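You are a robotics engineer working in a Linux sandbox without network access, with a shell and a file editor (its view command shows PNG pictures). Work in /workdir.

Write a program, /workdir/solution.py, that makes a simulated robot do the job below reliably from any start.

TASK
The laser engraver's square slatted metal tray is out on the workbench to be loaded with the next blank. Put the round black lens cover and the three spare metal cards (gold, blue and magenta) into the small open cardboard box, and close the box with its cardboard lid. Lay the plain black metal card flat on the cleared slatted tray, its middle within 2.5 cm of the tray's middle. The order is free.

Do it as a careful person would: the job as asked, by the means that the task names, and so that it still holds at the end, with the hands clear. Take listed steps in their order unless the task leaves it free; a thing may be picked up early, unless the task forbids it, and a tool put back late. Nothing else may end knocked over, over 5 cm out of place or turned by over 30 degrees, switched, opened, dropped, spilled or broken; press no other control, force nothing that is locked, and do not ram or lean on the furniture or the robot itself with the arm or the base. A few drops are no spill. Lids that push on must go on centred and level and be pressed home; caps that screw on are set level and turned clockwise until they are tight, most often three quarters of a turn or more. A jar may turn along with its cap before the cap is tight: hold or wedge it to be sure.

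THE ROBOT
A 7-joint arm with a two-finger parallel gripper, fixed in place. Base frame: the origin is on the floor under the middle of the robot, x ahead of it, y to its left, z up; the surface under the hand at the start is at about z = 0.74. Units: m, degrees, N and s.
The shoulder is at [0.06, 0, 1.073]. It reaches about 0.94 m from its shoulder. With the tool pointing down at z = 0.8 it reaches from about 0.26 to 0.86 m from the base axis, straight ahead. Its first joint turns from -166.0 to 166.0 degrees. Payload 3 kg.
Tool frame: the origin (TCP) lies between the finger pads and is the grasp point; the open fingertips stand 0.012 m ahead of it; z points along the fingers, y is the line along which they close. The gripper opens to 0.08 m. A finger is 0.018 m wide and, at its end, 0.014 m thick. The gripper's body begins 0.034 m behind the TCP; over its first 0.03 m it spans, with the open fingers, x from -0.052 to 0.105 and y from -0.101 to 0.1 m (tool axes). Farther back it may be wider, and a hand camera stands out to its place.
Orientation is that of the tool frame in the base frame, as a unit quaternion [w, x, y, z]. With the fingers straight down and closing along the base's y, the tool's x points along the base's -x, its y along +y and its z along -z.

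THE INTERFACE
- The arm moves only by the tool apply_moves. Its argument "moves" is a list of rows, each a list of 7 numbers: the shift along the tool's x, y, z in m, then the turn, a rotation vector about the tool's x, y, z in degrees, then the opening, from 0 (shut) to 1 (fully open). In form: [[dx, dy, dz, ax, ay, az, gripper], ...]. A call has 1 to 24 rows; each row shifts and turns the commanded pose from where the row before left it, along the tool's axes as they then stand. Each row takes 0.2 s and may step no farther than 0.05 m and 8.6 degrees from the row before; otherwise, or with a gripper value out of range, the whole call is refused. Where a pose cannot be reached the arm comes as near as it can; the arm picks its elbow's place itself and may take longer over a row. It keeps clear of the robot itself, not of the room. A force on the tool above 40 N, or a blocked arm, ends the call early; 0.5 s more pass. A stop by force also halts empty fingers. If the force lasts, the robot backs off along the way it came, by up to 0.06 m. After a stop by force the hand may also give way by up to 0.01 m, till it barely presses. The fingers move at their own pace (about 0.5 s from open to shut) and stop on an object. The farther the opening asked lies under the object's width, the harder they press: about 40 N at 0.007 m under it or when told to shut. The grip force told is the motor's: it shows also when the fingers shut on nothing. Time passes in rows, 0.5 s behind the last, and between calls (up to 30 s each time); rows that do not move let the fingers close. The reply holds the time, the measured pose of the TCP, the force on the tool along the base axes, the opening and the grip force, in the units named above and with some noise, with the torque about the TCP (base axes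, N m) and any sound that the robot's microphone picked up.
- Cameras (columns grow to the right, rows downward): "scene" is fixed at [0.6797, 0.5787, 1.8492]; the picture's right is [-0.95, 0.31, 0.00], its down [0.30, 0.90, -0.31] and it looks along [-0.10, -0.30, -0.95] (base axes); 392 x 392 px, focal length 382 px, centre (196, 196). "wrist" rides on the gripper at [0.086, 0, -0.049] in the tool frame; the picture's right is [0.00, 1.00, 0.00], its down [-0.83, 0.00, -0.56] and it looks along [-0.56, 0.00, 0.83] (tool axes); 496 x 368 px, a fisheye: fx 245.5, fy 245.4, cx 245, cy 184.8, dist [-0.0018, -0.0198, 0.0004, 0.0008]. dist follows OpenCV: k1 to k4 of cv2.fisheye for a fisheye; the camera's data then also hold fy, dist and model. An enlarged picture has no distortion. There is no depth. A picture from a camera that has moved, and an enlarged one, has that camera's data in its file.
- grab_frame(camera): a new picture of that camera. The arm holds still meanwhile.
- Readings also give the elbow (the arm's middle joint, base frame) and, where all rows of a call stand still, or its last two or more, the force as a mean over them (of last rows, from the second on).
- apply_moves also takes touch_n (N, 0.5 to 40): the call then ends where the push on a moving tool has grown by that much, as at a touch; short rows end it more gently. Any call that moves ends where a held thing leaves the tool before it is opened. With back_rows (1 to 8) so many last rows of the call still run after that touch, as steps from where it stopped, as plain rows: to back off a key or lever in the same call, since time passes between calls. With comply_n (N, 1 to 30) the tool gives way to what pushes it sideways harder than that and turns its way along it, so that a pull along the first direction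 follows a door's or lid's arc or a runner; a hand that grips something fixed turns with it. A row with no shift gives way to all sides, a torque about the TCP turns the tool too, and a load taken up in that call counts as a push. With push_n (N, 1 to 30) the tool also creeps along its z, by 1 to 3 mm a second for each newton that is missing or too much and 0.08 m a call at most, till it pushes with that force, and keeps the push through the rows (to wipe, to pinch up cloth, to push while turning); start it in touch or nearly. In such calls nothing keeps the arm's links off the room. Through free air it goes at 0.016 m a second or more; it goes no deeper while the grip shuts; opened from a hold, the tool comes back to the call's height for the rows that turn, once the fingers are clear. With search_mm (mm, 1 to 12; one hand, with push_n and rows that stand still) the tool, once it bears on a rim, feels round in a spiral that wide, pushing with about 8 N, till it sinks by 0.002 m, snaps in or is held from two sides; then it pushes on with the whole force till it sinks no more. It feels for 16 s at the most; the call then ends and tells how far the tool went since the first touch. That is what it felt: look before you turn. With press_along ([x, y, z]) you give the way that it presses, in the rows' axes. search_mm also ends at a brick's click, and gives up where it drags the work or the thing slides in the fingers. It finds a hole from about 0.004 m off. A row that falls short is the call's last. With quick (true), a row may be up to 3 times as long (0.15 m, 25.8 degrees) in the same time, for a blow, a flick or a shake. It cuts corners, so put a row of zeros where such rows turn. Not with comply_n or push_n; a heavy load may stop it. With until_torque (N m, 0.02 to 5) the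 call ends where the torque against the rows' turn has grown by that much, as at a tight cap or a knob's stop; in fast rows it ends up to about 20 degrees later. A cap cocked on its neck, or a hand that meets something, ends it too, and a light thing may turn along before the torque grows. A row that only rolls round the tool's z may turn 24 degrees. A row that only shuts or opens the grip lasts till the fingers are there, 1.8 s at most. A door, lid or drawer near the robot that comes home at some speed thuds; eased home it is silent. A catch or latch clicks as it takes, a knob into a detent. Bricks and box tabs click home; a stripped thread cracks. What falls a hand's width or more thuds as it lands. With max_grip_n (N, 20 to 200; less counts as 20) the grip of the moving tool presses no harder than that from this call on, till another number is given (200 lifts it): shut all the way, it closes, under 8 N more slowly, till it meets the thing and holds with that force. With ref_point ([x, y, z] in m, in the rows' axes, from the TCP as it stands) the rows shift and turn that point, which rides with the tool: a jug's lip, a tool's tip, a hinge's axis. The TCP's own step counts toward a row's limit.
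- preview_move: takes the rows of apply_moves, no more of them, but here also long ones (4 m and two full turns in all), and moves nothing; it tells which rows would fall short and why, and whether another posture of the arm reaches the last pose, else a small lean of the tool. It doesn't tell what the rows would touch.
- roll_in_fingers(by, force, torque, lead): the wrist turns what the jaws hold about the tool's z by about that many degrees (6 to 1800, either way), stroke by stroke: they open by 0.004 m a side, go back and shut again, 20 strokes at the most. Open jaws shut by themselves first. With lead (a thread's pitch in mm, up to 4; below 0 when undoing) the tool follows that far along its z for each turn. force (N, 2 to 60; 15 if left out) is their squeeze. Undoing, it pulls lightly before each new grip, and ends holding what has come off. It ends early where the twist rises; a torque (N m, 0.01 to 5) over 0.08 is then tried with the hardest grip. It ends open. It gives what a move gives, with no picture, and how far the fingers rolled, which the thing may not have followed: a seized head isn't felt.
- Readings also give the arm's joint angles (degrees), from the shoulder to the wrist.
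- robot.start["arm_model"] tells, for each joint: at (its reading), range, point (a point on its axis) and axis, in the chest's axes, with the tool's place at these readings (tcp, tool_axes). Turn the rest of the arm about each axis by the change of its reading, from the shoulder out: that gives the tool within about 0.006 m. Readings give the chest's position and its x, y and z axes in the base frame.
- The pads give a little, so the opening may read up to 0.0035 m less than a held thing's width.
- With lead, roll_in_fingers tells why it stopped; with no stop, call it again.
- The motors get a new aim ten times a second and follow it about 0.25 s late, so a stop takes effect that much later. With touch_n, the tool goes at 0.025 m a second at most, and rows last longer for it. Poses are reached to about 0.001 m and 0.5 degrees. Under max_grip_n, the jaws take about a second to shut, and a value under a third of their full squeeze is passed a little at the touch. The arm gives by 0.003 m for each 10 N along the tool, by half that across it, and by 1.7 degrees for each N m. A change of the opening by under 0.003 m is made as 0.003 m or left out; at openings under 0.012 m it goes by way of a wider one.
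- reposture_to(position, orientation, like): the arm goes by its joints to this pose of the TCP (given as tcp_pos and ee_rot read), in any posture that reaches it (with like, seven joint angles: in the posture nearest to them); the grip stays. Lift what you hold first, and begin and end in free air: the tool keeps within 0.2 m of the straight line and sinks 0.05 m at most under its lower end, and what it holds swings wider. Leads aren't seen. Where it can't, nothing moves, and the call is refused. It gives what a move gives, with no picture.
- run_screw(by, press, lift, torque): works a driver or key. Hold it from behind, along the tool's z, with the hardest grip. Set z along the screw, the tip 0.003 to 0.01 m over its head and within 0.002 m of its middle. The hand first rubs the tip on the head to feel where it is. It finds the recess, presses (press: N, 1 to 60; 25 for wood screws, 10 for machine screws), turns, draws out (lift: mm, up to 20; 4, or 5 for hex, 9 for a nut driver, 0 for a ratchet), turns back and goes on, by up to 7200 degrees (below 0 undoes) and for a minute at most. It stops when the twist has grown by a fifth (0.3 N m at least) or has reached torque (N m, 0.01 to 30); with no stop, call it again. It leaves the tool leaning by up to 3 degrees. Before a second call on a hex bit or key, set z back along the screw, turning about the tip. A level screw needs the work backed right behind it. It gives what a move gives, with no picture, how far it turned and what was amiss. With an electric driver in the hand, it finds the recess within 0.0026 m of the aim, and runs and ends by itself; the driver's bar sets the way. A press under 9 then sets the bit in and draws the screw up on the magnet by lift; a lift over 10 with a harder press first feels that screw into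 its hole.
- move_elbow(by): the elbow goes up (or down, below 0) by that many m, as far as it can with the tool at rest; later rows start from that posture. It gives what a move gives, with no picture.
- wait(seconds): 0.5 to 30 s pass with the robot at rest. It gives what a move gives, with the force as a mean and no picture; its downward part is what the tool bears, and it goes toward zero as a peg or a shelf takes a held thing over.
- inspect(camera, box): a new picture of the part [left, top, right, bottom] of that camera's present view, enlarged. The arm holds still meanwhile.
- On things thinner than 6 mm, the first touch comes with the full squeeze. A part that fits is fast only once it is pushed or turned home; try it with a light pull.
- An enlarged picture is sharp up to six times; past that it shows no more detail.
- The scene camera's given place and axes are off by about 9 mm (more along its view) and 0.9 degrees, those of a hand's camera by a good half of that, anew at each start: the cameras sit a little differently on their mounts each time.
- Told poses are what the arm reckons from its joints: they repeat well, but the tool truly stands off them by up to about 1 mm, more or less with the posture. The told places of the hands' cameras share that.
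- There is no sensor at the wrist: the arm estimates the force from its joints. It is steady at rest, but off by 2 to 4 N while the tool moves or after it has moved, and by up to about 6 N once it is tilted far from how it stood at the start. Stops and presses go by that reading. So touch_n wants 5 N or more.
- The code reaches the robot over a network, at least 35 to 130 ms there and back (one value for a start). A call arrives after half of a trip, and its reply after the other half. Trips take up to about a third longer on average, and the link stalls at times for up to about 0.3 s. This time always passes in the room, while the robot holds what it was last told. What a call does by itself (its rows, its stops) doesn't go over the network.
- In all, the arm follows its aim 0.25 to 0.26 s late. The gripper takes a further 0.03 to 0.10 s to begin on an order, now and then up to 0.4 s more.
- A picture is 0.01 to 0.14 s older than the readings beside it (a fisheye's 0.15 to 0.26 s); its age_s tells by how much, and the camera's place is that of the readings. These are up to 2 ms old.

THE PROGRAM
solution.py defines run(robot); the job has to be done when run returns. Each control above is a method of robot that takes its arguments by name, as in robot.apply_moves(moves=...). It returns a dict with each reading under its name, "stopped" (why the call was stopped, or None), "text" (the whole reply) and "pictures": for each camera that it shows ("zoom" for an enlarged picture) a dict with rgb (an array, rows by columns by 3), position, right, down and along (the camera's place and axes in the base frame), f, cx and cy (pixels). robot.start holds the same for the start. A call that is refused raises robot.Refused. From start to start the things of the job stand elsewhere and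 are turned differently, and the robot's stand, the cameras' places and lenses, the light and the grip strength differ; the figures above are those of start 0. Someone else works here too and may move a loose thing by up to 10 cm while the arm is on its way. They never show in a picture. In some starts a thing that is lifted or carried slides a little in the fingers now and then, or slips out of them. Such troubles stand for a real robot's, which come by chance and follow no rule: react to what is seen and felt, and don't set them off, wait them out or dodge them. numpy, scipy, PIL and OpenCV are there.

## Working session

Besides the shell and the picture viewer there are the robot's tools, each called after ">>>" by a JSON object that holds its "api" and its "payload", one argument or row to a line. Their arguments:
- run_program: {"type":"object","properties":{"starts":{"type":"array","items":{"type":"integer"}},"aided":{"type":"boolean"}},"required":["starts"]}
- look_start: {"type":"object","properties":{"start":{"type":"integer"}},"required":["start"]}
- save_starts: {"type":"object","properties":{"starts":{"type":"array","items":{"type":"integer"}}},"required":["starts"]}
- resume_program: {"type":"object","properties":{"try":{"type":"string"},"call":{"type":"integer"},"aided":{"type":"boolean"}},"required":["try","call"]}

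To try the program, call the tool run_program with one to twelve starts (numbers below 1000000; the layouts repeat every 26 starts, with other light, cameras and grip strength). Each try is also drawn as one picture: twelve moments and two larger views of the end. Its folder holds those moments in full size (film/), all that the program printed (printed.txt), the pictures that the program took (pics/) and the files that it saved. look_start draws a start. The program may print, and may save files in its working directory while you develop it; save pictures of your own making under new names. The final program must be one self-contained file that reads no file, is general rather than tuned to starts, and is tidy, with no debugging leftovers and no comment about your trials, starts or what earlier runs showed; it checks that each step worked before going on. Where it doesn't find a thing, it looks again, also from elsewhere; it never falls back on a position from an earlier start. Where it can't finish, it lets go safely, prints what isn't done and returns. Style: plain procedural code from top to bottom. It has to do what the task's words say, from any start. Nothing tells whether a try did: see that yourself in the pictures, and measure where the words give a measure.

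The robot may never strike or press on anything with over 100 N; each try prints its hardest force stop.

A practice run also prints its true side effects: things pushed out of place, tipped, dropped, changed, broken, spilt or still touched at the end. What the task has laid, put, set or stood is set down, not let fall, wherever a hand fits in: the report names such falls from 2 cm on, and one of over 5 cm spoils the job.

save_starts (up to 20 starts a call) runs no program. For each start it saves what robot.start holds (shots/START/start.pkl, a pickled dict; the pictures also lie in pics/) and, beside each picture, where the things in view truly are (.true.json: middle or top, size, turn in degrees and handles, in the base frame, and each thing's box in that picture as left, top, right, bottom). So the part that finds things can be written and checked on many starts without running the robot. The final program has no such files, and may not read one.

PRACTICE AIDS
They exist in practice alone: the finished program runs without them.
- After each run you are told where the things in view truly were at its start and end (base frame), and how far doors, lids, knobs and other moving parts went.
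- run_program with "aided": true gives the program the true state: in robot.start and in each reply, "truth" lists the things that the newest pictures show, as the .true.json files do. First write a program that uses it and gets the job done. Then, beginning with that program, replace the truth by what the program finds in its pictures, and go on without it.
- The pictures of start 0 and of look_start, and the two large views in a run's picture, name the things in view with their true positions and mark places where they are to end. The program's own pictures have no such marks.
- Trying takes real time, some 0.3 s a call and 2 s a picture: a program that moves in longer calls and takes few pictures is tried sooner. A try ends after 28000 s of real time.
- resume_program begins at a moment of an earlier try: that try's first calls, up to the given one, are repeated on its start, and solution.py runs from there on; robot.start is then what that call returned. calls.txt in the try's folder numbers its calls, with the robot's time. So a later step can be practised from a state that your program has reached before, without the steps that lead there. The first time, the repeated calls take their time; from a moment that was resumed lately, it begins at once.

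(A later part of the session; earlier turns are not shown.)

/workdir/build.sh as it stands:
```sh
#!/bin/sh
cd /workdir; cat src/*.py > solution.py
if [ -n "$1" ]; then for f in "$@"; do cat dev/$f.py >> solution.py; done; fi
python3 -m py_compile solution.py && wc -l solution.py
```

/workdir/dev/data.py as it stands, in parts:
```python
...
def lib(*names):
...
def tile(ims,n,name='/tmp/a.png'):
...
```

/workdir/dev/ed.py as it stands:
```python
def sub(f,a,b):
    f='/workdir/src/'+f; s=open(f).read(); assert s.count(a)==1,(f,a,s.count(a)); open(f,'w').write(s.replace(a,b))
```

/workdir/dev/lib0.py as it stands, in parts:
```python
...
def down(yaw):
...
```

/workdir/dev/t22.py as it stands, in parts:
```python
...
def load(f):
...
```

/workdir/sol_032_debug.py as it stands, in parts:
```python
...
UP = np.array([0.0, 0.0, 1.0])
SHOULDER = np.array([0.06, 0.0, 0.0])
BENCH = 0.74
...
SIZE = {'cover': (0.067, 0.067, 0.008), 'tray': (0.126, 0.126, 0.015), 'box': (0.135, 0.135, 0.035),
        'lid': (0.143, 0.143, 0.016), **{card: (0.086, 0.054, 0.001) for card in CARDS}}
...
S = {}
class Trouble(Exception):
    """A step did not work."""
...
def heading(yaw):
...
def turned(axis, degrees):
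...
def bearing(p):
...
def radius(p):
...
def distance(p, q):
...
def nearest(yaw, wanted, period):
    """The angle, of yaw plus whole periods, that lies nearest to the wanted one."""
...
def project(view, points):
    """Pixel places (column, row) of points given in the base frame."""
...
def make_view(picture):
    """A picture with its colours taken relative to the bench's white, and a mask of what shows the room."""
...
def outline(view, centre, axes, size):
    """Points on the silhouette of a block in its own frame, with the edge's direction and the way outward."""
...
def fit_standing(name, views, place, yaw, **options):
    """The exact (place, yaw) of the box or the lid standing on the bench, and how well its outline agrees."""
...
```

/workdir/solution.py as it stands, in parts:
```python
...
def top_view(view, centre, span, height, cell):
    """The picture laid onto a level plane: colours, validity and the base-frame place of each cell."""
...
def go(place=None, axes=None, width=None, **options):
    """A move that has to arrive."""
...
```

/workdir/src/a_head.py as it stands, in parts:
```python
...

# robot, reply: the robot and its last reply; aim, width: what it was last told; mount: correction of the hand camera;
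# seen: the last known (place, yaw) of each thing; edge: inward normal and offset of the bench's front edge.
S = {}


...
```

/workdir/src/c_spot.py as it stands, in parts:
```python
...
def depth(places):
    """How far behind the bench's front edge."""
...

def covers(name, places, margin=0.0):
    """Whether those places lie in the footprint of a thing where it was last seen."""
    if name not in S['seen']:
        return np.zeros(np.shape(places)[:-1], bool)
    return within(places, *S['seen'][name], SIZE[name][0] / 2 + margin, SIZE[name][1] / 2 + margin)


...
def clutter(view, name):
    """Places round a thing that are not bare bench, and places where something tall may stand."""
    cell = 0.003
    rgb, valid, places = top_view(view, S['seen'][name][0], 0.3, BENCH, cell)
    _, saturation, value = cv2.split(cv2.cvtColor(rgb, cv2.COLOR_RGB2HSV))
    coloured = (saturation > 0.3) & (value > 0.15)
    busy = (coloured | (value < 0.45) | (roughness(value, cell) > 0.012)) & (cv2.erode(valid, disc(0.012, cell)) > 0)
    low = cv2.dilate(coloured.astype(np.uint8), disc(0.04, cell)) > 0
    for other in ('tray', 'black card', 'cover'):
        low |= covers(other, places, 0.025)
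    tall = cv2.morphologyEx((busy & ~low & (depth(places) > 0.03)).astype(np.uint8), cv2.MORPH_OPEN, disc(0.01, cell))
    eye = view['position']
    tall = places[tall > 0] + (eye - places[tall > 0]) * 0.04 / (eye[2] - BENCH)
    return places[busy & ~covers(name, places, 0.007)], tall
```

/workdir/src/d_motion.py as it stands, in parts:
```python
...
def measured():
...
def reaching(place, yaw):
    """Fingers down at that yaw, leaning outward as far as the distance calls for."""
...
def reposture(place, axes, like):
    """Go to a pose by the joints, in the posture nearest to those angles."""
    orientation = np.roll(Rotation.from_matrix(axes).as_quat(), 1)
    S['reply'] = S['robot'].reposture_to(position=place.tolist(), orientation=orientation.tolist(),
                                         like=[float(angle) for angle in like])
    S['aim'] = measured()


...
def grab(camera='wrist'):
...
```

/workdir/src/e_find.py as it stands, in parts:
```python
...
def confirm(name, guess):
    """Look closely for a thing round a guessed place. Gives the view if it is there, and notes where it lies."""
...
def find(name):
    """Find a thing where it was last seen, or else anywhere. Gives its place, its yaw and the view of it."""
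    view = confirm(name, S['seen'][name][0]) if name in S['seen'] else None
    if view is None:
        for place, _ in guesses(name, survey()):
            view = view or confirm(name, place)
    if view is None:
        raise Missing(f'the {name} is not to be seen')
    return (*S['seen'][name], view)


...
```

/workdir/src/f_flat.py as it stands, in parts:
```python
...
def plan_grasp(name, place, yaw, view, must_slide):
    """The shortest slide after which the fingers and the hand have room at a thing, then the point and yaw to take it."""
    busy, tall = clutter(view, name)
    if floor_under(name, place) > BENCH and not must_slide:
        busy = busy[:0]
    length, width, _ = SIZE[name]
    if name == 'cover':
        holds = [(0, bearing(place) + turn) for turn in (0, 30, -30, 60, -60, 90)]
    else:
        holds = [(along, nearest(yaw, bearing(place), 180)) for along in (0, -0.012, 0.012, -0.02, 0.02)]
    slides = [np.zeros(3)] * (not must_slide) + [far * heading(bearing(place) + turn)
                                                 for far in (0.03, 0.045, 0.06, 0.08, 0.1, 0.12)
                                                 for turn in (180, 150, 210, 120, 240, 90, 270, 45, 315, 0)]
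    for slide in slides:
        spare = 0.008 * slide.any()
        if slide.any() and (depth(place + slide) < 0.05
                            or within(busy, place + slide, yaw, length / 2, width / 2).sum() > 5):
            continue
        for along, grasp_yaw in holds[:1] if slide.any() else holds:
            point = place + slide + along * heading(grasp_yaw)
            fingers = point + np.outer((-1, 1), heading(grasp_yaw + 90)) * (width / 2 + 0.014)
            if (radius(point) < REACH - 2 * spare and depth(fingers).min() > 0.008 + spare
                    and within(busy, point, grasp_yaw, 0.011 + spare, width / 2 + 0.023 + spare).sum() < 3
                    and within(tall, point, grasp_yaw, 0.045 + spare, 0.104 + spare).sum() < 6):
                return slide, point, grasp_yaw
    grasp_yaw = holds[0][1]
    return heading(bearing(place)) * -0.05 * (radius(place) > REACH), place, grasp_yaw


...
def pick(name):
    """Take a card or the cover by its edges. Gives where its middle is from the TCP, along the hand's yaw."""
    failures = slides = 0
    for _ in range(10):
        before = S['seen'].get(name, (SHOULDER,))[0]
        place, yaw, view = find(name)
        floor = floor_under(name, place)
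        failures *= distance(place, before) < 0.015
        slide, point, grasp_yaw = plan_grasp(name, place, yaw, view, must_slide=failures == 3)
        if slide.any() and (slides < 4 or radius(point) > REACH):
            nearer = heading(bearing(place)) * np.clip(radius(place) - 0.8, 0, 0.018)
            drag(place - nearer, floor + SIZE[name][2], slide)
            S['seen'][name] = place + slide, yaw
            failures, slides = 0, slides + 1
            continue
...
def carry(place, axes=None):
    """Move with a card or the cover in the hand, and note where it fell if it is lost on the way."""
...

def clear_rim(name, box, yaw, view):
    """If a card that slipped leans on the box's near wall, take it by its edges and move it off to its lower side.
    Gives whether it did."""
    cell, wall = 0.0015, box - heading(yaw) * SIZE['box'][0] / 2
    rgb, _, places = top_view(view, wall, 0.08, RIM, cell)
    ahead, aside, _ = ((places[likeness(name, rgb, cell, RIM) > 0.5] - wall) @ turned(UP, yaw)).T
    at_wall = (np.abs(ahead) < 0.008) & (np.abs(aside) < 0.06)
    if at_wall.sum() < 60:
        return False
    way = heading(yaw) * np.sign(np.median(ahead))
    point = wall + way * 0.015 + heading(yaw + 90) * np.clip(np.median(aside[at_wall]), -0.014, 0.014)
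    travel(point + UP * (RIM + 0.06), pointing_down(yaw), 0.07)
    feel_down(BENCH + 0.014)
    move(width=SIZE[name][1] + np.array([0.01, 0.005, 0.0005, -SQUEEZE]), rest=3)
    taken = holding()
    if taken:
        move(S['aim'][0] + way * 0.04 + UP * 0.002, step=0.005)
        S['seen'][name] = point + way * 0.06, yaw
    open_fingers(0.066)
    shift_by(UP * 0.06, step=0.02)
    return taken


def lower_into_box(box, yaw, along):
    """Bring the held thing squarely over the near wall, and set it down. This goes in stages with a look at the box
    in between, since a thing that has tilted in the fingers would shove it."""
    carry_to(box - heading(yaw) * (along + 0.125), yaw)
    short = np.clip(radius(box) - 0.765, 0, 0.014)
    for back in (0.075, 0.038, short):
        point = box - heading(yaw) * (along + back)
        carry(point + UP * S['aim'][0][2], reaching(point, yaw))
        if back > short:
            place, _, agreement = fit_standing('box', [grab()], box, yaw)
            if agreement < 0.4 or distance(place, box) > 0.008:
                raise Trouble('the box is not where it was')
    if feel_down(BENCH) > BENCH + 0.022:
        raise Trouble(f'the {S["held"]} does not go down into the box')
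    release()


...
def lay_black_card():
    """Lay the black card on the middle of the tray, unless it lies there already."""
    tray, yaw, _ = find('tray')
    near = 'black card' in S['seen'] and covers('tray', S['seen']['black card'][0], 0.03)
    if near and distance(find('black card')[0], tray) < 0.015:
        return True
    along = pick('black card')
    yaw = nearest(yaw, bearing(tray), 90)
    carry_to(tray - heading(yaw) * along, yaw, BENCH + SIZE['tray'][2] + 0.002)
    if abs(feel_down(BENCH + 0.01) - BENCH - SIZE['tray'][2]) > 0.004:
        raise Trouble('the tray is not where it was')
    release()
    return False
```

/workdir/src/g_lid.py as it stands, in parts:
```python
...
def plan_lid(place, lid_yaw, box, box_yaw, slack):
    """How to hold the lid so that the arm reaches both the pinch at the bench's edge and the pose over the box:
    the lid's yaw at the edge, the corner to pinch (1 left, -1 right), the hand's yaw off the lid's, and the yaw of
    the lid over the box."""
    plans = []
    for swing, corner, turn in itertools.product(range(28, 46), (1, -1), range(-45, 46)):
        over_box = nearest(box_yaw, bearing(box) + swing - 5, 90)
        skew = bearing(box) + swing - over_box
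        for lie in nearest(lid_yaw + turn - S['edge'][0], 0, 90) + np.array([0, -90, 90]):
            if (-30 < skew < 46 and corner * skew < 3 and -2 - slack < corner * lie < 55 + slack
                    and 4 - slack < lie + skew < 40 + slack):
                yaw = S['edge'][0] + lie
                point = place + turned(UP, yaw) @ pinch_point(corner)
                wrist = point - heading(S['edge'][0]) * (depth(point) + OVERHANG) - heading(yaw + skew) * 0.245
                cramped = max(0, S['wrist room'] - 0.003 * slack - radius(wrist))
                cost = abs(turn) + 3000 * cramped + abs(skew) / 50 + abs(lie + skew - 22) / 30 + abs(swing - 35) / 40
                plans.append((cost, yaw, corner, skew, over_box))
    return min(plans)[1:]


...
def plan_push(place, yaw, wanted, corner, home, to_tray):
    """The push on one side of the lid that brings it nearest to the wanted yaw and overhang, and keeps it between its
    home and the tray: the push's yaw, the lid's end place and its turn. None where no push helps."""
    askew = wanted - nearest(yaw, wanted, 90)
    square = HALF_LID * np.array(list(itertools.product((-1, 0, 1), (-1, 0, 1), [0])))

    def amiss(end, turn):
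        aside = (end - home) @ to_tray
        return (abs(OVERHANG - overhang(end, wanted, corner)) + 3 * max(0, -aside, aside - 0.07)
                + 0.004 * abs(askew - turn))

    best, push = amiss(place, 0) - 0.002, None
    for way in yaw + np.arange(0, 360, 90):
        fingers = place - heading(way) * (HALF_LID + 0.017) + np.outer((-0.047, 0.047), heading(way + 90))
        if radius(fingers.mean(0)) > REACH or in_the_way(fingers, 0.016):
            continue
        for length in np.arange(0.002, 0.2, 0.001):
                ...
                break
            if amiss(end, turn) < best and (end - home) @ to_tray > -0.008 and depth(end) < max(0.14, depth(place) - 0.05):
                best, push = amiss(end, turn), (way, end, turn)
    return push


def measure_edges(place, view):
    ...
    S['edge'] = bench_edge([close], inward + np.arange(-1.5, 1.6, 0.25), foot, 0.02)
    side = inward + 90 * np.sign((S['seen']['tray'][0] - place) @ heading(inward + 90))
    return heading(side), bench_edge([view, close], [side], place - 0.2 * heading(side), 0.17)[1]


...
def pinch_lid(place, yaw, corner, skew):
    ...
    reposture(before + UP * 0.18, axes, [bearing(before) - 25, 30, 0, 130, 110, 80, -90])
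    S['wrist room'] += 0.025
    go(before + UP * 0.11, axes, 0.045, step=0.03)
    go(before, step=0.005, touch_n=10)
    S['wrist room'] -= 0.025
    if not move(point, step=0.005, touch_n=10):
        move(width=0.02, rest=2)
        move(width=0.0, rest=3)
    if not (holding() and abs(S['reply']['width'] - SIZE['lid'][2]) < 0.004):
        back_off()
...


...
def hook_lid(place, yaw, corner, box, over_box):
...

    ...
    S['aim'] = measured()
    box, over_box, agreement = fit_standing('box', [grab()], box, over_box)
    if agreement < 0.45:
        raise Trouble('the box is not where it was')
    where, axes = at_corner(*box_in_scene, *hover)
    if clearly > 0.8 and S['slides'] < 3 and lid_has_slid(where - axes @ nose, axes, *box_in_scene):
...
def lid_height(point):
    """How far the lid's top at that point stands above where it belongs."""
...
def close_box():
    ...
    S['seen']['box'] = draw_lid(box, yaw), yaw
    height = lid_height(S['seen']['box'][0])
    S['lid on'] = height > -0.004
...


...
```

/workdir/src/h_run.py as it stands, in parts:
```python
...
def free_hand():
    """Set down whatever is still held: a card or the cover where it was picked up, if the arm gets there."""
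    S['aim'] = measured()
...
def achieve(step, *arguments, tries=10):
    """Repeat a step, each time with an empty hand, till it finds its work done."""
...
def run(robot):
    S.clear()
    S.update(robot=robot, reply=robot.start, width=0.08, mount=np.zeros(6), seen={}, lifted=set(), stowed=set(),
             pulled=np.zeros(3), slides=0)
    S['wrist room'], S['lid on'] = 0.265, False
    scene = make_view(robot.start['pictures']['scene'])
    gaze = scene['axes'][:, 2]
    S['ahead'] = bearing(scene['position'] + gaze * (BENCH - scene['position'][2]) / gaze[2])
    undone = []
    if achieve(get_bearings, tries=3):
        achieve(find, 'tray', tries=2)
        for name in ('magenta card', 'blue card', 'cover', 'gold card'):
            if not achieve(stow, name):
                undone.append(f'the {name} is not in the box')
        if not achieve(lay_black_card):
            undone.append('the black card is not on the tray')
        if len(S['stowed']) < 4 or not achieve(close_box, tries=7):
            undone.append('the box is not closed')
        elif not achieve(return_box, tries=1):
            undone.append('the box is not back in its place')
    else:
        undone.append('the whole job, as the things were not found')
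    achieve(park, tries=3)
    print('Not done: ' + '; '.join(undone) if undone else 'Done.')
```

```bash
cd /workdir; python3 - <<'E'
import sys; sys.path.insert(0,'dev')
from ed import sub
sub('d_motion.py','''                                         like=[float(angle) for angle in like])
    S['aim'] = measured()
''','''                                         like=[float(angle) for angle in like])
    S['aim'] = measured() if S['reply']['stopped'] else (place, axes)
''')
E
./build.sh debug
```

```text
1156 solution.py
```

>>> {"api": "run_program", "payload": {
  "starts": [1062,1074,1075,1076,1077,1078,1079,1080,1081,1082,1083,1084],
  "aided": true
}}

```text
start 1062: the program ran to its end; ended at 382 s after 265 calls; force stops 0; side effects: none; picture: runs/037_start1062/film.png
truly, at the start (base frame, m): black lens cover middle [0.304, 0.516, 0.759], turned -45.0 degrees; small mailing box middle [0.561, 0.512, 0.757], turned -150.0 degrees; metal card middle [0.18, 0.785, 0.74], turned 146.0 degrees; metal card middle [0.395, 0.405, 0.74], turned -72.0 degrees; metal card middle [0.474, 0.367, 0.74], turned -30.0 degrees; mailing box lid middle [0.601, 0.228, 0.748], turned 103.0 degrees; metal card middle [0.187, 0.596, 0.74], turned -45.0 degrees; slatted laser bed top [0.304, 0.516, 0.755], turned -44.0 degrees; slatted aluminium tray middle [0.304, 0.516, 0.747], turned -45.0 degrees; grey spacer middle [0.427, 0.687, 0.748], turned -45.0 degrees; grey spacer middle [0.469, 0.728, 0.748], turned -45.0 degrees
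truly, at the end (base frame, m): small mailing box middle [0.566, 0.509, 0.757], turned -150.0 degrees; mailing box lid middle [0.567, 0.509, 0.771], turned 120.0 degrees; metal card middle [0.3, 0.515, 0.755], turned -44.0 degrees; slatted laser bed top [0.303, 0.517, 0.755], turned -44.0 degrees; slatted aluminium tray middle [0.303, 0.517, 0.747], turned -45.0 degrees
truly, parts that move: amber laser shield slides from 0 (shut) to 165 (open) mm: 165 at the start, 165 to 165 on the way, 165 at the end
Trying again: the arm stopped in row 7: the held thing left the tool; the commanded pose is now the measured one
Trying again: the arm stopped in row 10: the held thing left the tool; the commanded pose is now the measured one
Done.

start 1074: the program ran to its end; ended at 393 s after 269 calls; force stops 0; side effects: none; picture: runs/037_start1074/film.png
truly, at the start (base frame, m): black lens cover middle [0.339, 0.41, 0.759], turned -45.0 degrees; small mailing box middle [0.634, 0.442, 0.757], turned 140.0 degrees; metal card middle [0.082, 0.792, 0.74], turned 62.0 degrees; metal card middle [0.448, 0.274, 0.74], turned 111.0 degrees; metal card middle [0.485, 0.16, 0.74], turned 73.0 degrees; mailing box lid middle [0.652, 0.214, 0.748], turned -146.0 degrees; metal card middle [0.143, 0.701, 0.74], turned -45.0 degrees; slatted laser bed top [0.339, 0.41, 0.755], turned -44.0 degrees; slatted aluminium tray middle [0.339, 0.41, 0.747], turned -45.0 degrees
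truly, at the end (base frame, m): small mailing box middle [0.644, 0.439, 0.757], turned 140.0 degrees; mailing box lid middle [0.645, 0.439, 0.771], turned -130.0 degrees; metal card middle [0.335, 0.407, 0.755], turned -44.0 degrees; slatted laser bed top [0.339, 0.41, 0.755], turned -44.0 degrees; slatted aluminium tray middle [0.339, 0.41, 0.747], turned -45.0 degrees; grey spacer middle [0.462, 0.581, 0.748], turned -45.0 degrees
truly, parts that move: amber laser shield slides from 0 (shut) to 165 (open) mm: 165 at the start, 165 to 165 on the way, 165 at the end; laser power switch turns from -12 (shut) to 12 (open) degrees: 12 at the start, 12 to 12 on the way, 12 at the end; laser stop button slides from 0 (shut) to 5 (open) mm: 0 at the start, 0 to 0 on the way, 0 at the end; material dial turns from -50 (shut) to 50 (open) degrees: -50 at the start, -50 to -50 on the way, -50 at the end
Done.

start 1075: the program ran to its end; ended at 356 s after 249 calls; force stops 0; side effects: none; picture: runs/037_start1075/film.png
truly, at the start (base frame, m): black lens cover middle [0.339, 0.339, 0.759], turned -45.0 degrees; small mailing box middle [0.701, 0.38, 0.757], turned -30.0 degrees; metal card middle [0.086, 0.571, 0.74], turned -5.0 degrees; metal card middle [0.495, 0.214, 0.74], turned 155.0 degrees; metal card middle [0.462, 0.095, 0.74], turned -153.0 degrees; mailing box lid middle [0.668, 0.046, 0.748], turned -111.0 degrees; metal card middle [0.256, 0.447, 0.74], turned -45.0 degrees; slatted laser bed top [0.339, 0.339, 0.755], turned -44.0 degrees; slatted aluminium tray middle [0.339, 0.339, 0.747], turned -45.0 degrees; grey spacer middle [0.462, 0.51, 0.748], turned -45.0 degrees; grey spacer middle [0.504, 0.552, 0.748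], turned -45.0 degrees
truly, at the end (base frame, m): small mailing box middle [0.703, 0.384, 0.757], turned -29.0 degrees; mailing box lid middle [0.703, 0.385, 0.771], turned -119.0 degrees; metal card middle [0.336, 0.335, 0.755], turned -44.0 degrees; slatted laser bed top [0.339, 0.339, 0.755], turned -44.0 degrees; slatted aluminium tray middle [0.339, 0.339, 0.747], turned -45.0 degrees; grey spacer middle [0.462, 0.51, 0.748], turned -45.0 degrees; grey spacer middle [0.504, 0.552, 0.748], turned -45.0 degrees
truly, parts that move: amber laser shield slides from 0 (shut) to 165 (open) mm: 165 at the start, 165 to 165 on the way, 165 at the end; laser stop button slides from 0 (shut) to 5 (open) mm: 0 at the start, 0 to 0 on the way, 0 at the end; material dial turns from -50 (shut) to 50 (open) degrees: -50 at the start, -50 to -50 on the way, -50 at the end
Done.

start 1076: the program ran to its end; ended at 359 s after 252 calls; force stops 0; side effects: none; picture: runs/037_start1076/film.png
truly, at the start (base frame, m): black lens cover middle [0.339, 0.481, 0.759], turned -45.0 degrees; small mailing box middle [0.636, 0.469, 0.757], turned 110.0 degrees; metal card middle [0.246, 0.625, 0.74], turned 102.0 degrees; metal card middle [0.53, 0.26, 0.74], turned 105.0 degrees; metal card middle [0.578, 0.141, 0.74], turned 164.0 degrees; mailing box lid middle [0.729, 0.24, 0.748], turned -21.0 degrees; metal card middle [0.0, 0.717, 0.74], turned -45.0 degrees; slatted laser bed top [0.339, 0.481, 0.755], turned -44.0 degrees
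truly, at the end (base frame, m): small mailing box middle [0.632, 0.472, 0.757], turned 109.0 degrees; mailing box lid middle [0.632, 0.472, 0.771], turned 19.0 degrees; metal card middle [0.339, 0.476, 0.755], turned -44.0 degrees; slatted laser bed top [0.342, 0.479, 0.755], turned -44.0 degrees; slatted aluminium tray middle [0.342, 0.479, 0.747], turned -45.0 degrees
truly, parts that move: amber laser shield slides from 0 (shut) to 165 (open) mm: 165 at the start, 165 to 165 on the way, 165 at the end; laser stop button slides from 0 (shut) to 5 (open) mm: 0 at the start, 0 to 0 on the way, 0 at the end
Done.

start 1077: the program ran to its end; ended at 322 s after 223 calls; force stops 0; side effects: none; picture: runs/037_start1077/film.png
truly, at the start (base frame, m): black lens cover middle [0.269, 0.481, 0.759], turned -45.0 degrees; small mailing box middle [0.642, 0.502, 0.757], turned -45.0 degrees; metal card middle [0.076, 0.662, 0.74], turned -119.0 degrees; metal card middle [0.327, 0.334, 0.74], turned -70.0 degrees; metal card middle [0.41, 0.29, 0.74], turned -72.0 degrees; mailing box lid middle [0.584, 0.235, 0.748], turned 45.0 degrees; metal card middle [0.18, 0.719, 0.74], turned -45.0 degrees; slatted laser bed top [0.269, 0.481, 0.755], turned -44.0 degrees; slatted aluminium tray middle [0.269, 0.481, 0.747], turned -45.0 degrees
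truly, at the end (base frame, m): small mailing box middle [0.648, 0.5, 0.757], turned -46.0 degrees; mailing box lid middle [0.648, 0.5, 0.771], turned 44.0 degrees; metal card middle [0.266, 0.476, 0.755], turned -46.0 degrees; slatted laser bed top [0.268, 0.481, 0.755], turned -44.0 degrees; slatted aluminium tray middle [0.268, 0.481, 0.747], turned -45.0 degrees
truly, parts that move: amber laser shield slides from 0 (shut) to 165 (open) mm: 165 at the start, 165 to 165 on the way, 165 at the end; laser power switch turns from -12 (shut) to 12 (open) degrees: 12 at the start, 12 to 12 on the way, 12 at the end; laser stop button slides from 0 (shut) to 5 (open) mm: 0 at the start, 0 to 0 on the way, 0 at the end; material dial turns from -50 (shut) to 50 (open) degrees: -50 at the start, -50 to -50 on the way, -50 at the end
Done.

start 1078: the program ran to its end; ended at 724 s after 489 calls; force stops 0; side effects: none; picture: runs/037_start1078/film.png
truly, at the start (base frame, m): black lens cover middle [0.63, 0.15, 0.759], turned -90.0 degrees; small mailing box middle [0.866, -0.083, 0.757], turned 83.0 degrees; metal card middle [0.552, 0.633, 0.74], turned 119.0 degrees; metal card middle [0.708, 0.029, 0.74], turned 122.0 degrees; metal card middle [0.59, -0.266, 0.74], turned -73.0 degrees; mailing box lid middle [0.633, -0.123, 0.748], turned 89.0 degrees; metal card middle [0.676, 0.349, 0.74], turned -90.0 degrees; slatted laser bed top [0.63, 0.15, 0.755], turned -89.0 degrees; slatted aluminium tray middle [0.63, 0.15, 0.747], turned -90.0 degrees
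truly, at the end (base frame, m): small mailing box middle [0.852, -0.087, 0.757], turned 83.0 degrees; mailing box lid middle [0.852, -0.088, 0.771], turned 83.0 degrees; metal card middle [0.629, 0.154, 0.755], turned -92.0 degrees; slatted laser bed top [0.632, 0.154, 0.755], turned -90.0 degrees; slatted aluminium tray middle [0.632, 0.154, 0.747], turned -91.0 degrees
truly, parts that move: amber laser shield slides from 0 (shut) to 165 (open) mm: 165 at the start, 165 to 165 on the way, 165 at the end; laser power switch turns from -12 (shut) to 12 (open) degrees: 12 at the start, 12 to 12 on the way, 12 at the end; laser stop button slides from 0 (shut) to 5 (open) mm: 0 at the start, 0 to 0 on the way, 0 at the end; material dial turns from -50 (shut) to 50 (open) degrees: -50 at the start, -50 to -50 on the way, -50 at the end
Trying again: the box is not where it was
Trying again: the box is not where it was
Trying again: the arm stopped in row 16: the held thing left the tool; the commanded pose is now the measured one
Trying again: the box is not where it was
Trying again: the arm stopped in row 9: the held thing left the tool; the commanded pose is now the measured one
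Trying again: the box is not where it was
Trying again: the box is not where it was
Trying again: the arm stopped in row 5: the held thing left the tool; the commanded pose is now the measured one
Trying again: the lid has slid in the fingers
Done.

start 1079: the program ran to its end; ended at 385 s after 267 calls; force stops 0; side effects: none; picture: runs/037_start1079/film.png
truly, at the start (base frame, m): black lens cover middle [0.339, 0.552, 0.759], turned -45.0 degrees; small mailing box middle [0.649, 0.525, 0.757], turned 101.0 degrees; metal card middle [0.275, 0.74, 0.74], turned -177.0 degrees; metal card middle [0.401, 0.351, 0.74], turned -123.0 degrees; metal card middle [0.708, 0.349, 0.74], turned -145.0 degrees; mailing box lid middle [0.621, 0.246, 0.748], turned 44.0 degrees; metal card middle [0.193, 0.603, 0.74], turned -45.0 degrees; slatted laser bed top [0.339, 0.552, 0.755], turned -44.0 degrees; slatted aluminium tray middle [0.339, 0.552, 0.747], turned -45.0 degrees
truly, at the end (base frame, m): small mailing box middle [0.647, 0.529, 0.757], turned 102.0 degrees; mailing box lid middle [0.646, 0.529, 0.771], turned 102.0 degrees; metal card middle [0.337, 0.548, 0.755], turned -44.0 degrees; slatted laser bed top [0.34, 0.552, 0.755], turned -44.0 degrees; slatted aluminium tray middle [0.34, 0.552, 0.747], turned -45.0 degrees
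truly, parts that move: amber laser shield slides from 0 (shut) to 165 (open) mm: 165 at the start, 165 to 165 on the way, 165 at the end; laser stop button slides from 0 (shut) to 5 (open) mm: 0 at the start, 0 to 0 on the way, 0 at the end
Done.

start 1080: the program ran to its end; ended at 1377 s after 841 calls; force stops 2, the hardest at 40 N; side effects: none; picture: runs/037_start1080/film.png
truly, at the start (base frame, m): black lens cover middle [0.339, 0.552, 0.759], turned -45.0 degrees; small mailing box middle [0.63, 0.557, 0.757], turned 24.0 degrees; metal card middle [0.038, 0.851, 0.74], turned 101.0 degrees; metal card middle [0.468, 0.413, 0.74], turned 42.0 degrees; metal card middle [0.54, 0.28, 0.74], turned 121.0 degrees; mailing box lid middle [0.715, 0.279, 0.748], turned -49.0 degrees; metal card middle [0.203, 0.704, 0.74], turned -45.0 degrees; slatted laser bed top [0.339, 0.552, 0.755], turned -44.0 degrees; slatted aluminium tray middle [0.339, 0.552, 0.747], turned -45.0 degrees
truly, at the end (base frame, m): black lens cover middle [0.616, 0.551, 0.748], turned -84.0 degrees; small mailing box middle [0.631, 0.556, 0.757], turned 24.0 degrees; metal card middle [0.043, 0.763, 0.74], turned 100.0 degrees; metal card middle [0.459, 0.413, 0.74], turned 42.0 degrees; metal card middle [0.531, 0.287, 0.74], turned 120.0 degrees; mailing box lid middle [0.715, 0.279, 0.748], turned -49.0 degrees; metal card middle [0.336, 0.549, 0.755], turned -44.0 degrees; slatted laser bed top [0.339, 0.552, 0.755], turned -44.0 degrees; slatted aluminium tray middle [0.339, 0.552, 0.747], turned -45.0 degrees
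truly, parts that move: amber laser shield slides from 0 (shut) to 165 (open) mm: 165 at the start, 165 to 165 on the way, 165 at the end
Trying again: the box is not where it was
Trying again: the box is not where it was
Trying again: the box is not where it was
Trying again: the box is not where it was
Trying again: the box is not where it was
Trying again: the box is not where it was
Trying again: the box is not where it was
Trying again: the box is not where it was
Trying again: the box is not where it was
Trying again: the box is not where it was
Trying again: the box is not where it was
Trying again: the box is not where it was
Trying again: the box is not where it was
Trying again: the box is not where it was
Trying again: the box is not where it was
Trying again: the box is not where it was
Trying again: the box is not where it was
Trying again: the box is not where it was
Trying again: the box is not where it was
Trying again: the box is not where it was
Trying again: the box is not where it was
Trying again: the box is not where it was
Trying again: the box is not where it was
Trying again: the box is not where it was
Trying again: the box is not where it was
Trying again: the box is not where it was
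Trying again: the box is not where it was
Trying again: the box is not where it was
Trying again: the box is not where it was
Trying again: the box is not where it was
Not done: the magenta card is not in the box; the blue card is not in the box; the gold card is not in the box; the box is not closed

start 1081: the program ran to its end; ended at 1313 s after 775 calls; force stops 2, the hardest at 40 N; side effects: none; picture: runs/037_start1081/film.png
truly, at the start (base frame, m): black lens cover middle [0.269, 0.481, 0.759], turned -45.0 degrees; small mailing box middle [0.541, 0.452, 0.757], turned -128.0 degrees; metal card middle [0.118, 0.815, 0.74], turned -95.0 degrees; metal card middle [0.32, 0.308, 0.74], turned -136.0 degrees; metal card middle [0.476, 0.25, 0.74], turned 146.0 degrees; mailing box lid middle [0.661, 0.256, 0.748], turned -62.0 degrees; metal card middle [0.098, 0.525, 0.74], turned -45.0 degrees; slatted laser bed top [0.269, 0.481, 0.755], turned -44.0 degrees; slatted aluminium tray middle [0.269, 0.481, 0.747], turned -45.0 degrees; grey spacer middle [0.391, 0.651, 0.748], turned -45.0 degrees
truly, at the end (base frame, m): black lens cover middle [0.539, 0.452, 0.749], turned -61.0 degrees; small mailing box middle [0.541, 0.452, 0.757], turned -128.0 degrees; metal card middle [0.114, 0.754, 0.74], turned -96.0 degrees; metal card middle [0.355, 0.303, 0.74], turned -136.0 degrees; metal card middle [0.541, 0.453, 0.744], turned 142.0 degrees; mailing box lid middle [0.661, 0.256, 0.748], turned -62.0 degrees; metal card middle [0.267, 0.481, 0.755], turned -46.0 degrees; slatted laser bed top [0.269, 0.481, 0.755], turned -44.0 degrees; slatted aluminium tray middle [0.269, 0.481, 0.747], turned -45.0 degrees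; grey spacer middle [0.391, 0.651, 0.748], turned -45.0 degrees
truly, parts that move: amber laser shield slides from 0 (shut) to 165 (open) mm: 165 at the start, 165 to 165 on the way, 165 at the end
Trying again: the box is not where it was
Trying again: the box is not where it was
Trying again: the box is not where it was
Trying again: the box is not where it was
Trying again: the box is not where it was
Trying again: the box is not where it was
Trying again: the box is not where it was
Trying again: the box is not where it was
Trying again: the box is not where it was
Trying again: the box is not where it was
Trying again: the box is not where it was
Trying again: the box is not where it was
Trying again: the box is not where it was
Trying again: the box is not where it was
Trying again: the box is not where it was
Trying again: the box is not where it was
Trying again: the box is not where it was
Trying again: the box is not where it was
Trying again: the box is not where it was
Trying again: the box is not where it was
Trying again: the box is not where it was
Trying again: the box is not where it was
Trying again: the box is not where it was
Trying again: the box is not where it was
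Not done: the magenta card is not in the box; the gold card is not in the box; the box is not closed

start 1082: the program ran to its end; ended at 409 s after 281 calls; force stops 1, the hardest at 40 N; side effects: none; picture: runs/037_start1082/film.png
truly, at the start (base frame, m): black lens cover middle [0.375, 0.587, 0.759], turned -45.0 degrees; small mailing box middle [0.679, 0.58, 0.757], turned -68.0 degrees; metal card middle [0.131, 0.706, 0.74], turned 25.0 degrees; metal card middle [0.475, 0.385, 0.74], turned 121.0 degrees; metal card middle [0.569, 0.335, 0.74], turned -40.0 degrees; mailing box lid middle [0.742, 0.389, 0.748], turned -45.0 degrees; metal card middle [0.295, 0.83, 0.74], turned -45.0 degrees; slatted laser bed top [0.375, 0.587, 0.755], turned -44.0 degrees
truly, at the end (base frame, m): small mailing box middle [0.674, 0.579, 0.757], turned -68.0 degrees; mailing box lid middle [0.674, 0.579, 0.771], turned 22.0 degrees; metal card middle [0.372, 0.586, 0.755], turned -46.0 degrees; slatted laser bed top [0.375, 0.587, 0.755], turned -44.0 degrees; slatted aluminium tray middle [0.375, 0.587, 0.747], turned -45.0 degrees
truly, parts that move: amber laser shield slides from 0 (shut) to 165 (open) mm: 165 at the start, 165 to 165 on the way, 165 at the end
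Done.

start 1083: the program ran to its end; ended at 416 s after 303 calls; force stops 0; side effects: none; picture: runs/037_start1083/film.png
truly, at the start (base frame, m): black lens cover middle [0.41, 0.552, 0.759], turned -45.0 degrees; small mailing box middle [0.803, 0.389, 0.757], turned 39.0 degrees; metal card middle [0.063, 0.776, 0.74], turned 123.0 degrees; metal card middle [0.465, 0.451, 0.74], turned -35.0 degrees; metal card middle [0.6, 0.323, 0.74], turned 108.0 degrees; mailing box lid middle [0.679, 0.203, 0.748], turned 139.0 degrees; metal card middle [0.33, 0.629, 0.74], turned -45.0 degrees; slatted laser bed top [0.41, 0.552, 0.755], turned -44.0 degrees; slatted aluminium tray middle [0.41, 0.552, 0.747], turned -45.0 degrees
truly, at the end (base frame, m): small mailing box middle [0.807, 0.386, 0.757], turned 39.0 degrees; mailing box lid middle [0.808, 0.386, 0.771], turned 129.0 degrees; metal card middle [0.408, 0.549, 0.755], turned -44.0 degrees; slatted laser bed top [0.409, 0.552, 0.755], turned -44.0 degrees; slatted aluminium tray middle [0.409, 0.552, 0.747], turned -45.0 degrees
truly, parts that move: amber laser shield slides from 0 (shut) to 165 (open) mm: 165 at the start, 165 to 165 on the way, 165 at the end
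Trying again: the box is not where it was
Done.

start 1084: the program ran to its end; ended at 377 s after 272 calls; force stops 0; side effects: none; picture: runs/037_start1084/film.png
truly, at the start (base frame, m): black lens cover middle [0.304, 0.516, 0.759], turned -45.0 degrees; small mailing box middle [0.641, 0.561, 0.757], turned 114.0 degrees; metal card middle [0.234, 0.757, 0.74], turned 19.0 degrees; metal card middle [0.545, 0.407, 0.74], turned -44.0 degrees; metal card middle [0.419, 0.456, 0.74], turned -151.0 degrees; mailing box lid middle [0.67, 0.245, 0.748], turned -128.0 degrees; metal card middle [0.066, 0.654, 0.74], turned -45.0 degrees; slatted laser bed top [0.304, 0.516, 0.755], turned -44.0 degrees
truly, at the end (base frame, m): small mailing box middle [0.625, 0.556, 0.757], turned 114.0 degrees; mailing box lid middle [0.625, 0.557, 0.771], turned -66.0 degrees; metal card middle [0.3, 0.516, 0.755], turned -43.0 degrees; slatted laser bed top [0.304, 0.517, 0.755], turned -44.0 degrees; slatted aluminium tray middle [0.304, 0.517, 0.747], turned -45.0 degrees
truly, parts that move: amber laser shield slides from 0 (shut) to 165 (open) mm: 165 at the start, 165 to 165 on the way, 165 at the end; laser stop button slides from 0 (shut) to 5 (open) mm: 0 at the start, 0 to 0 on the way, 0 at the end; material dial turns from -50 (shut) to 50 (open) degrees: -50 at the start, -50 to -50 on the way, -50 at the end
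Trying again: it found no way there; nothing moved
Done.
```

```bash
cd /workdir; cat > dev/t26.py <<'E'
import sys,pickle; sys.path.insert(0,'dev')
from data import *
G=lib(); globals().update({k:v for k,v in G.items() if not k.startswith('__')})
ims=[]
for d in sorted(glob.glob('runs/037_start*')):
    SH=pickle.load(open(d+'/shots.pkl','rb')); out=[]; n=0
    for s in SH:
        if s['held'] and s['held']!='lid':
            S['mount']=s['mount']; box,yaw=s['seen']['box']; yaw=nearest(yaw,bearing(box),90); v=make_view(s['cam'])
            p,_,a=fit_standing('box',[v],box,yaw); out.append('%s%.0f:%.2f/%.0f'%(s['held'][0],1000*distance(s['tool'][0],box),a,1000*distance(p,box)))
            if (a<.4 or distance(p,box)>.008) and n<1:
                n+=1; im=s['cam']['rgb'].copy(); c=box+UP*(BENCH+.0175); A=turned(UP,yaw)
                for u in project(v,c+outline(v,c,A,SIZE['box'])[0]@A.T): cv2.circle(im,tuple(np.round(u).astype(int).tolist()),1,(0,255,0),-1)
                ims.append(im)
    print(d[-4:],*out[:12])
tile(ims,4)
E
python3 dev/t26.py
```

```text
1062 m75:0.50/1 m37:1.00/0 b75:0.50/1 b38:1.00/0 c75:0.73/0 c38:1.00/0 g75:0.48/0 g38:1.00/1
1074 m75:0.58/1 m38:1.00/1 b75:0.59/1 b38:1.00/1 c76:0.69/1 c39:1.00/0 g75:0.57/1 g37:1.00/0
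1075 m74:0.46/1 m38:1.00/1 b95:0.40/1 b57:1.00/0 c75:0.71/1 c38:1.00/0 g74:0.41/1 g37:1.00/0
1076 m74:0.52/1 m38:1.00/1 b62:0.50/2 b25:1.00/0 c75:0.73/1 c38:1.00/1 g76:0.51/1 g39:1.00/1
1077 m75:0.43/0 m37:1.00/1 b75:0.43/1 b39:1.00/1 c75:0.95/0 c38:1.00/1 g76:0.44/0 g39:0.98/1
1078 m56:0.42/1 m19:1.00/0 b75:0.36/1 b75:0.40/1 b63:0.42/1 b26:1.00/0 c75:0.74/0 c38:1.00/1 g76:0.33/1 g75:0.33/1 g76:0.33/1 g64:0.42/1
1079 m76:0.53/0 m39:1.00/1 b75:0.54/0 b38:1.00/0 c75:0.67/1 c38:1.00/0 g87:0.47/0 g50:1.00/0
1080 m75:0.28/1 m75:0.38/1 m74:0.37/1 m75:0.37/1 m75:0.37/1 m75:0.38/1 m75:0.36/1 m76:0.35/1 m76:0.32/1 m75:0.37/1 b75:0.29/1 b74:0.34/1
1081 m75:0.33/1 m76:0.33/1 m76:0.33/1 m75:0.33/1 m75:0.37/1 m75:0.33/1 m75:0.33/1 m76:0.33/1 m75:0.33/1 m74:0.35/1 b75:0.33/1 b75:0.35/1
1082 m74:0.42/1 m38:1.00/2 b75:0.41/1 b39:1.00/1 c75:0.77/1 c38:1.00/1 g75:0.43/1 g38:1.00/1
1083 m75:0.44/1 m38:1.00/1 b86:0.38/1 b75:0.44/1 b39:1.00/1 c75:0.57/1 c39:0.91/2 g76:0.43/1 g39:1.00/1
1084 m75:0.51/1 m38:1.00/0 b75:0.51/1 b38:1.00/1 c75:0.68/0 c39:1.00/1 g86:0.44/1 g50:1.00/1
```

View /tmp/a.png

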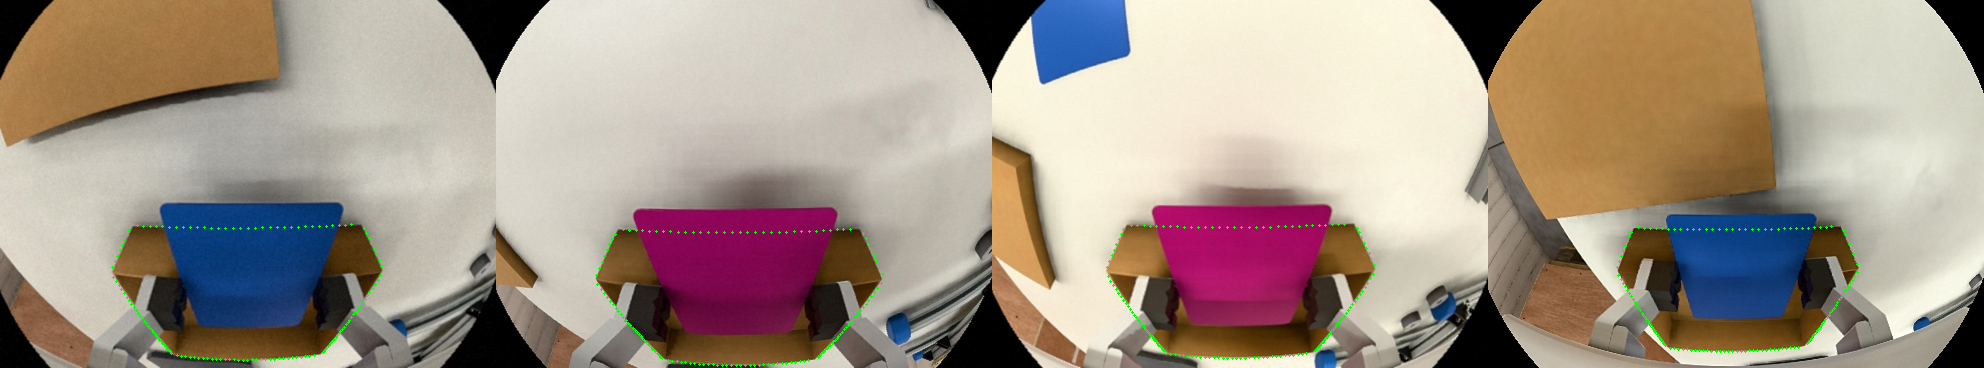

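```bash
cd /workdir; python3 - <<'E'
import sys; sys.path.insert(0,'dev')
from ed import sub
sub('f_flat.py','''    short = np.clip(radius(box) - 0.765, 0, 0.014)
    for back in (0.075, 0.038, short):
        point = box - heading(yaw) * (along + back)
        carry(point + UP * S['aim'][0][2], reaching(point, yaw))
        if back > short:
            place, _, agreement = fit_standing('box', [grab()], box, yaw)
            if agreement < 0.4 or distance(place, box) > 0.008:
                raise Trouble('the box is not where it was')
''','''    looks = (0.075, 0.038) if S['held'] == 'cover' else (0.038,)
    for back in (*looks, np.clip(radius(box) - 0.765, 0, 0.014)):
        point = box - heading(yaw) * (along + back)
        carry(point + UP * S['aim'][0][2], reaching(point, yaw))
        if back in looks:
            check_box(box, yaw)
''')
sub('f_flat.py','''    """Bring the held thing squarely over the near wall, and set it down. This goes in stages with a look at the box
    in between, since a thing that has tilted in the fingers would shove it."""
''','''    """Bring the held thing squarely over the near wall, and set it down. This goes in stages with a look at the box
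    in between, since a cover that has tilted in the fingers would shove it."""
''')
sub('f_flat.py','''def clear_rim(''','''def check_box(box, yaw):
    """See past the held thing that the box still stands there, and give its exact place and yaw.
    Where the box was found unmoved after a doubt, the doubt is not raised again."""
    place, seen_yaw, agreement = fit_standing('box', [grab()], box, yaw)
    if agreement > 0.42 and distance(place, box) < 0.008:
        return place, seen_yaw
    if distance(box, S['doubted']) < 0.004:
        return box, yaw
    S['doubted'] = box
    raise Trouble('the box is not where it was')


def clear_rim(''')
sub('g_lid.py','''    box, over_box, agreement = fit_standing('box', [grab()], box, over_box)
    if agreement < 0.45:
        raise Trouble('the box is not where it was')
''','''    box, over_box = check_box(box, over_box)
''')
sub('h_run.py',"slides=0)","doubted=SHOULDER, slides=0)")
E
./build.sh debug; python3 dev/t20.py 037 | grep 1078; grep -h "INHAND" runs/037_start1078/log.txt; grep -h "reposture RAISED" -B2 runs/037_start*/log.txt | cut -c1-150; python3 dev/sum.py 037 | cut -c1-170; grep -h SHORT runs/037_start*/log.txt | cut -c1-220 | head
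```

```text
1164 solution.py
037_start1078 slips 3 (3 -0 -0 y0) (8 -5 2 y-4) (1 -1 -0 y-0) (-0 -0 1 y0)
618.8     INHAND [ 9.1 -5.2 -4.9] 0.87 (860,-79,864)
670.2     INHAND [ 0.5 -1.5  0. ] 0.89 (860,-79,864)
634.4  close_box []
634.4   unroll_wrist []
636.3    reposture RAISED Refused('it found no way there; nothing moved')
--
294.8   TRUE before pinch_lid [([0.628, 0.555, 0.757], 114.0, 0), ([0.511, 0.213, 0.748], -85.0, 0)]
294.8   pinch_lid [(511,212,0) 94.58 1 -27.81]
294.8    reposture RAISED Refused('it found no way there; nothing moved')
1062 c-1 sk45 |held f10 l1 z803 y0 t27 |rel f9 l0 z777 y-1 t5 |draw f1 l-1 z771 y0 t0 H ['-0.0007'] shoves 1 drags 1 misses 0
1074 c-1 sk22 |held f9 l-0 z803 y0 t27 |rel f11 l-1 z776 y0 t6 |draw f1 l-1 z771 y0 t0 H ['-0.0004'] shoves 1 drags 4 misses 0
1075 c1 sk0 |held f10 l-1 z803 y0 t27 |rel f13 l0 z776 y0 t6 |draw f1 l0 z771 y0 t0 H ['-0.0006'] shoves 2 drags 0 misses 1
1076 c1 sk-26 |held f9 l-0 z803 y0 t26 |rel f11 l0 z776 y1 t6 |draw f0 l1 z771 y0 t0 H ['0.0001'] shoves 2 drags 2 misses 0
1077 c-1 sk24 |held f10 l0 z802 y0 t27 |rel f12 l-1 z776 y0 t6 |draw f1 l1 z771 y0 t0 H ['-0.0004'] shoves 1 drags 0 misses 0
1078 c-1 sk29 c-1 sk29 |held f10 l1 z804 y0 t27 |rel f12 l1 z776 y0 t6 |draw f0 l-1 z771 y0 t0 H ['-0.0012'] shoves 2 drags 6 misses 0
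1079 c1 sk-15 |held f10 l0 z803 y0 t27 |rel f9 l0 z777 y1 t5 |draw f1 l-0 z771 y0 t0 H ['0.0007'] shoves 2 drags 3 misses 0
1080 H [] shoves 0 drags 1 misses 0
1081 H [] shoves 0 drags 3 misses 1
1082 c1 sk-22 |held f9 l-1 z802 y0 t27 |rel f10 l0 z776 y0 t5 |draw f0 l-0 z771 y0 t0 H ['0.0001'] shoves 3 drags 3 misses 0
1083 c-1 sk21 |held f10 l-0 z802 y1 t27 |rel f11 l-1 z776 y1 t5 |draw f1 l-2 z771 y-1 t0 H ['0.0002'] shoves 4 drags 2 misses 0
1084 c1 sk-28 c1 sk-28 |held f10 l0 z803 y0 t27 |rel f9 l0 z777 y1 t5 |draw f1 l-0 z771 y0 t0 H ['0.0011'] shoves 4 drags 1 misses 0
```

```bash
cd /workdir; python3 - <<'E'
import sys; sys.path.insert(0,'dev')
from ed import sub
sub('f_flat.py','''        before = S['seen'].get(name, (SHOULDER,))[0]
        place, yaw, view = find(name)
''','''        before = last_seen(name)
        if name == 'cover' and 'tray' in S['seen']:
            confirm('tray', last_seen('tray'))
        place, yaw, view = find(name)
''')
sub('c_spot.py','''def covers(name, places, margin=0.0):''','''def last_seen(name):
    """Where a thing was last seen; one not seen yet counts as being at the robot."""
    return S['seen'][name][0] if name in S['seen'] else SHOULDER


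def covers(name, places, margin=0.0):''')
sub('c_spot.py',"top_view(view, S['seen'][name][0], 0.3, BENCH, cell)","top_view(view, last_seen(name), 0.3, BENCH, cell)")
sub('e_find.py',"view = confirm(name, S['seen'][name][0]) if","view = confirm(name, last_seen(name)) if")
sub('f_flat.py','''    near = 'black card' in S['seen'] and covers('tray', S['seen']['black card'][0], 0.03)
    if near and distance(find('black card')[0], tray) < 0.015:
''','''    if covers('tray', last_seen('black card'), 0.03) and distance(find('black card')[0], tray) < 0.015:
''')
sub('g_lid.py',"(S['seen']['tray'][0] - place)","(last_seen('tray') - place)")
sub('g_lid.py',"lid_height(S['seen']['box'][0])","lid_height(last_seen('box'))")
sub('g_lid.py','''    return min(plans)[1:]
''','''    if not plans:
        raise Trouble('no hold on the lid reaches the box')
    return min(plans)[1:]
''')
sub('g_lid.py','''    S['wrist room'] += 0.025
    go(before + UP * 0.11, axes, 0.045, step=0.03)
    go(before, step=0.005, touch_n=10)
    S['wrist room'] -= 0.025
''','''    try:
        go(before + UP * 0.11, axes, 0.045, step=0.03)
        go(before, step=0.005, touch_n=10)
    except Trouble:
        S['wrist room'] += 0.025
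        raise
''')
sub('g_lid.py','''            if amiss(end, turn) < best and (end - home) @ to_tray > -0.008 and depth(end) < max(0.14, depth(place) - 0.05):
''','''            if (amiss(end, turn) < best and (end - home) @ to_tray > -0.008
                    and depth(end) < max(0.14, depth(place) - 0.05)):
''')
sub('f_flat.py','''"""The shortest slide after which the fingers and the hand have room at a thing, then the point and yaw to take it."""''',
'''"""The shortest slide after which the hand has room at a thing, then the point and the yaw to take it by."""''')
sub('a_head.py','''# robot, reply: the robot and its last reply; aim, width: what it was last told; mount: correction of the hand camera;
# seen: the last known (place, yaw) of each thing; edge: inward normal and offset of the bench's front edge.
S = {}
''','''# What is known in this run; see run() for most of it. Later come: aim, the pose last commanded; edge, the yaw of the
# inward normal and the offset of the bench's front edge; held, what is in the fingers; picked, where that was taken;
# grip and pinched, the hand's pose on the held lid and its opening there.
S = {}
''')
sub('h_run.py','''    S.clear()
    S.update(robot=robot, reply=robot.start, width=0.08, mount=np.zeros(6), seen={}, lifted=set(), stowed=set(),
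             pulled=np.zeros(3), doubted=SHOULDER, slides=0)
    S['wrist room'], S['lid on'] = 0.265, False
    scene = make_view(robot.start['pictures']['scene'])
    gaze = scene['axes'][:, 2]
    S['ahead'] = bearing(scene['position'] + gaze * (BENCH - scene['position'][2]) / gaze[2])
    undone = []
''','''    scene = make_view(robot.start['pictures']['scene'])
    gaze = scene['axes'][:, 2]
    work_area = scene['position'] + gaze * (BENCH - scene['position'][2]) / gaze[2]
    S.clear()
    S.update({
        'robot': robot,
        'reply': robot.start,           # the latest readings
        'width': 0.08,                  # the opening last commanded
        'ahead': bearing(work_area),
        'mount': np.zeros(6),           # shift and turn of the hand camera off its told place
        'seen': {},                     # the last known (place, yaw) of each thing
        'lifted': set(),                # things that have been in the fingers
        'stowed': set(),                # things that have gone into the box
        'pulled': np.zeros(3),          # how far the box was drawn nearer
        'doubted': SHOULDER,            # where the box last seemed to have been moved from
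        'wrist room': 0.265,            # wanted between the shoulder and the wrist of the level hand
        'slides': 0,                    # how often the lid was seen to have slid in the fingers
        'lid on': False,
    })
    undone = []
''')
sub('h_run.py','''"""Set down whatever is still held: a card or the cover where it was picked up, if the arm gets there."""''','''"""Set down whatever is still held: where it was picked up or, if that has failed, right below."""''')
sub('h_run.py',"achieve(close_box, tries=7)","achieve(close_box, tries=9)")
E
./build.sh; awk 'length>120' solution.py; python3 -m pyflakes solution.py 2>&1 | head; ./build.sh debug
```

```text
1106 solution.py
python3.13: No module named pyflakes
1188 solution.py
```

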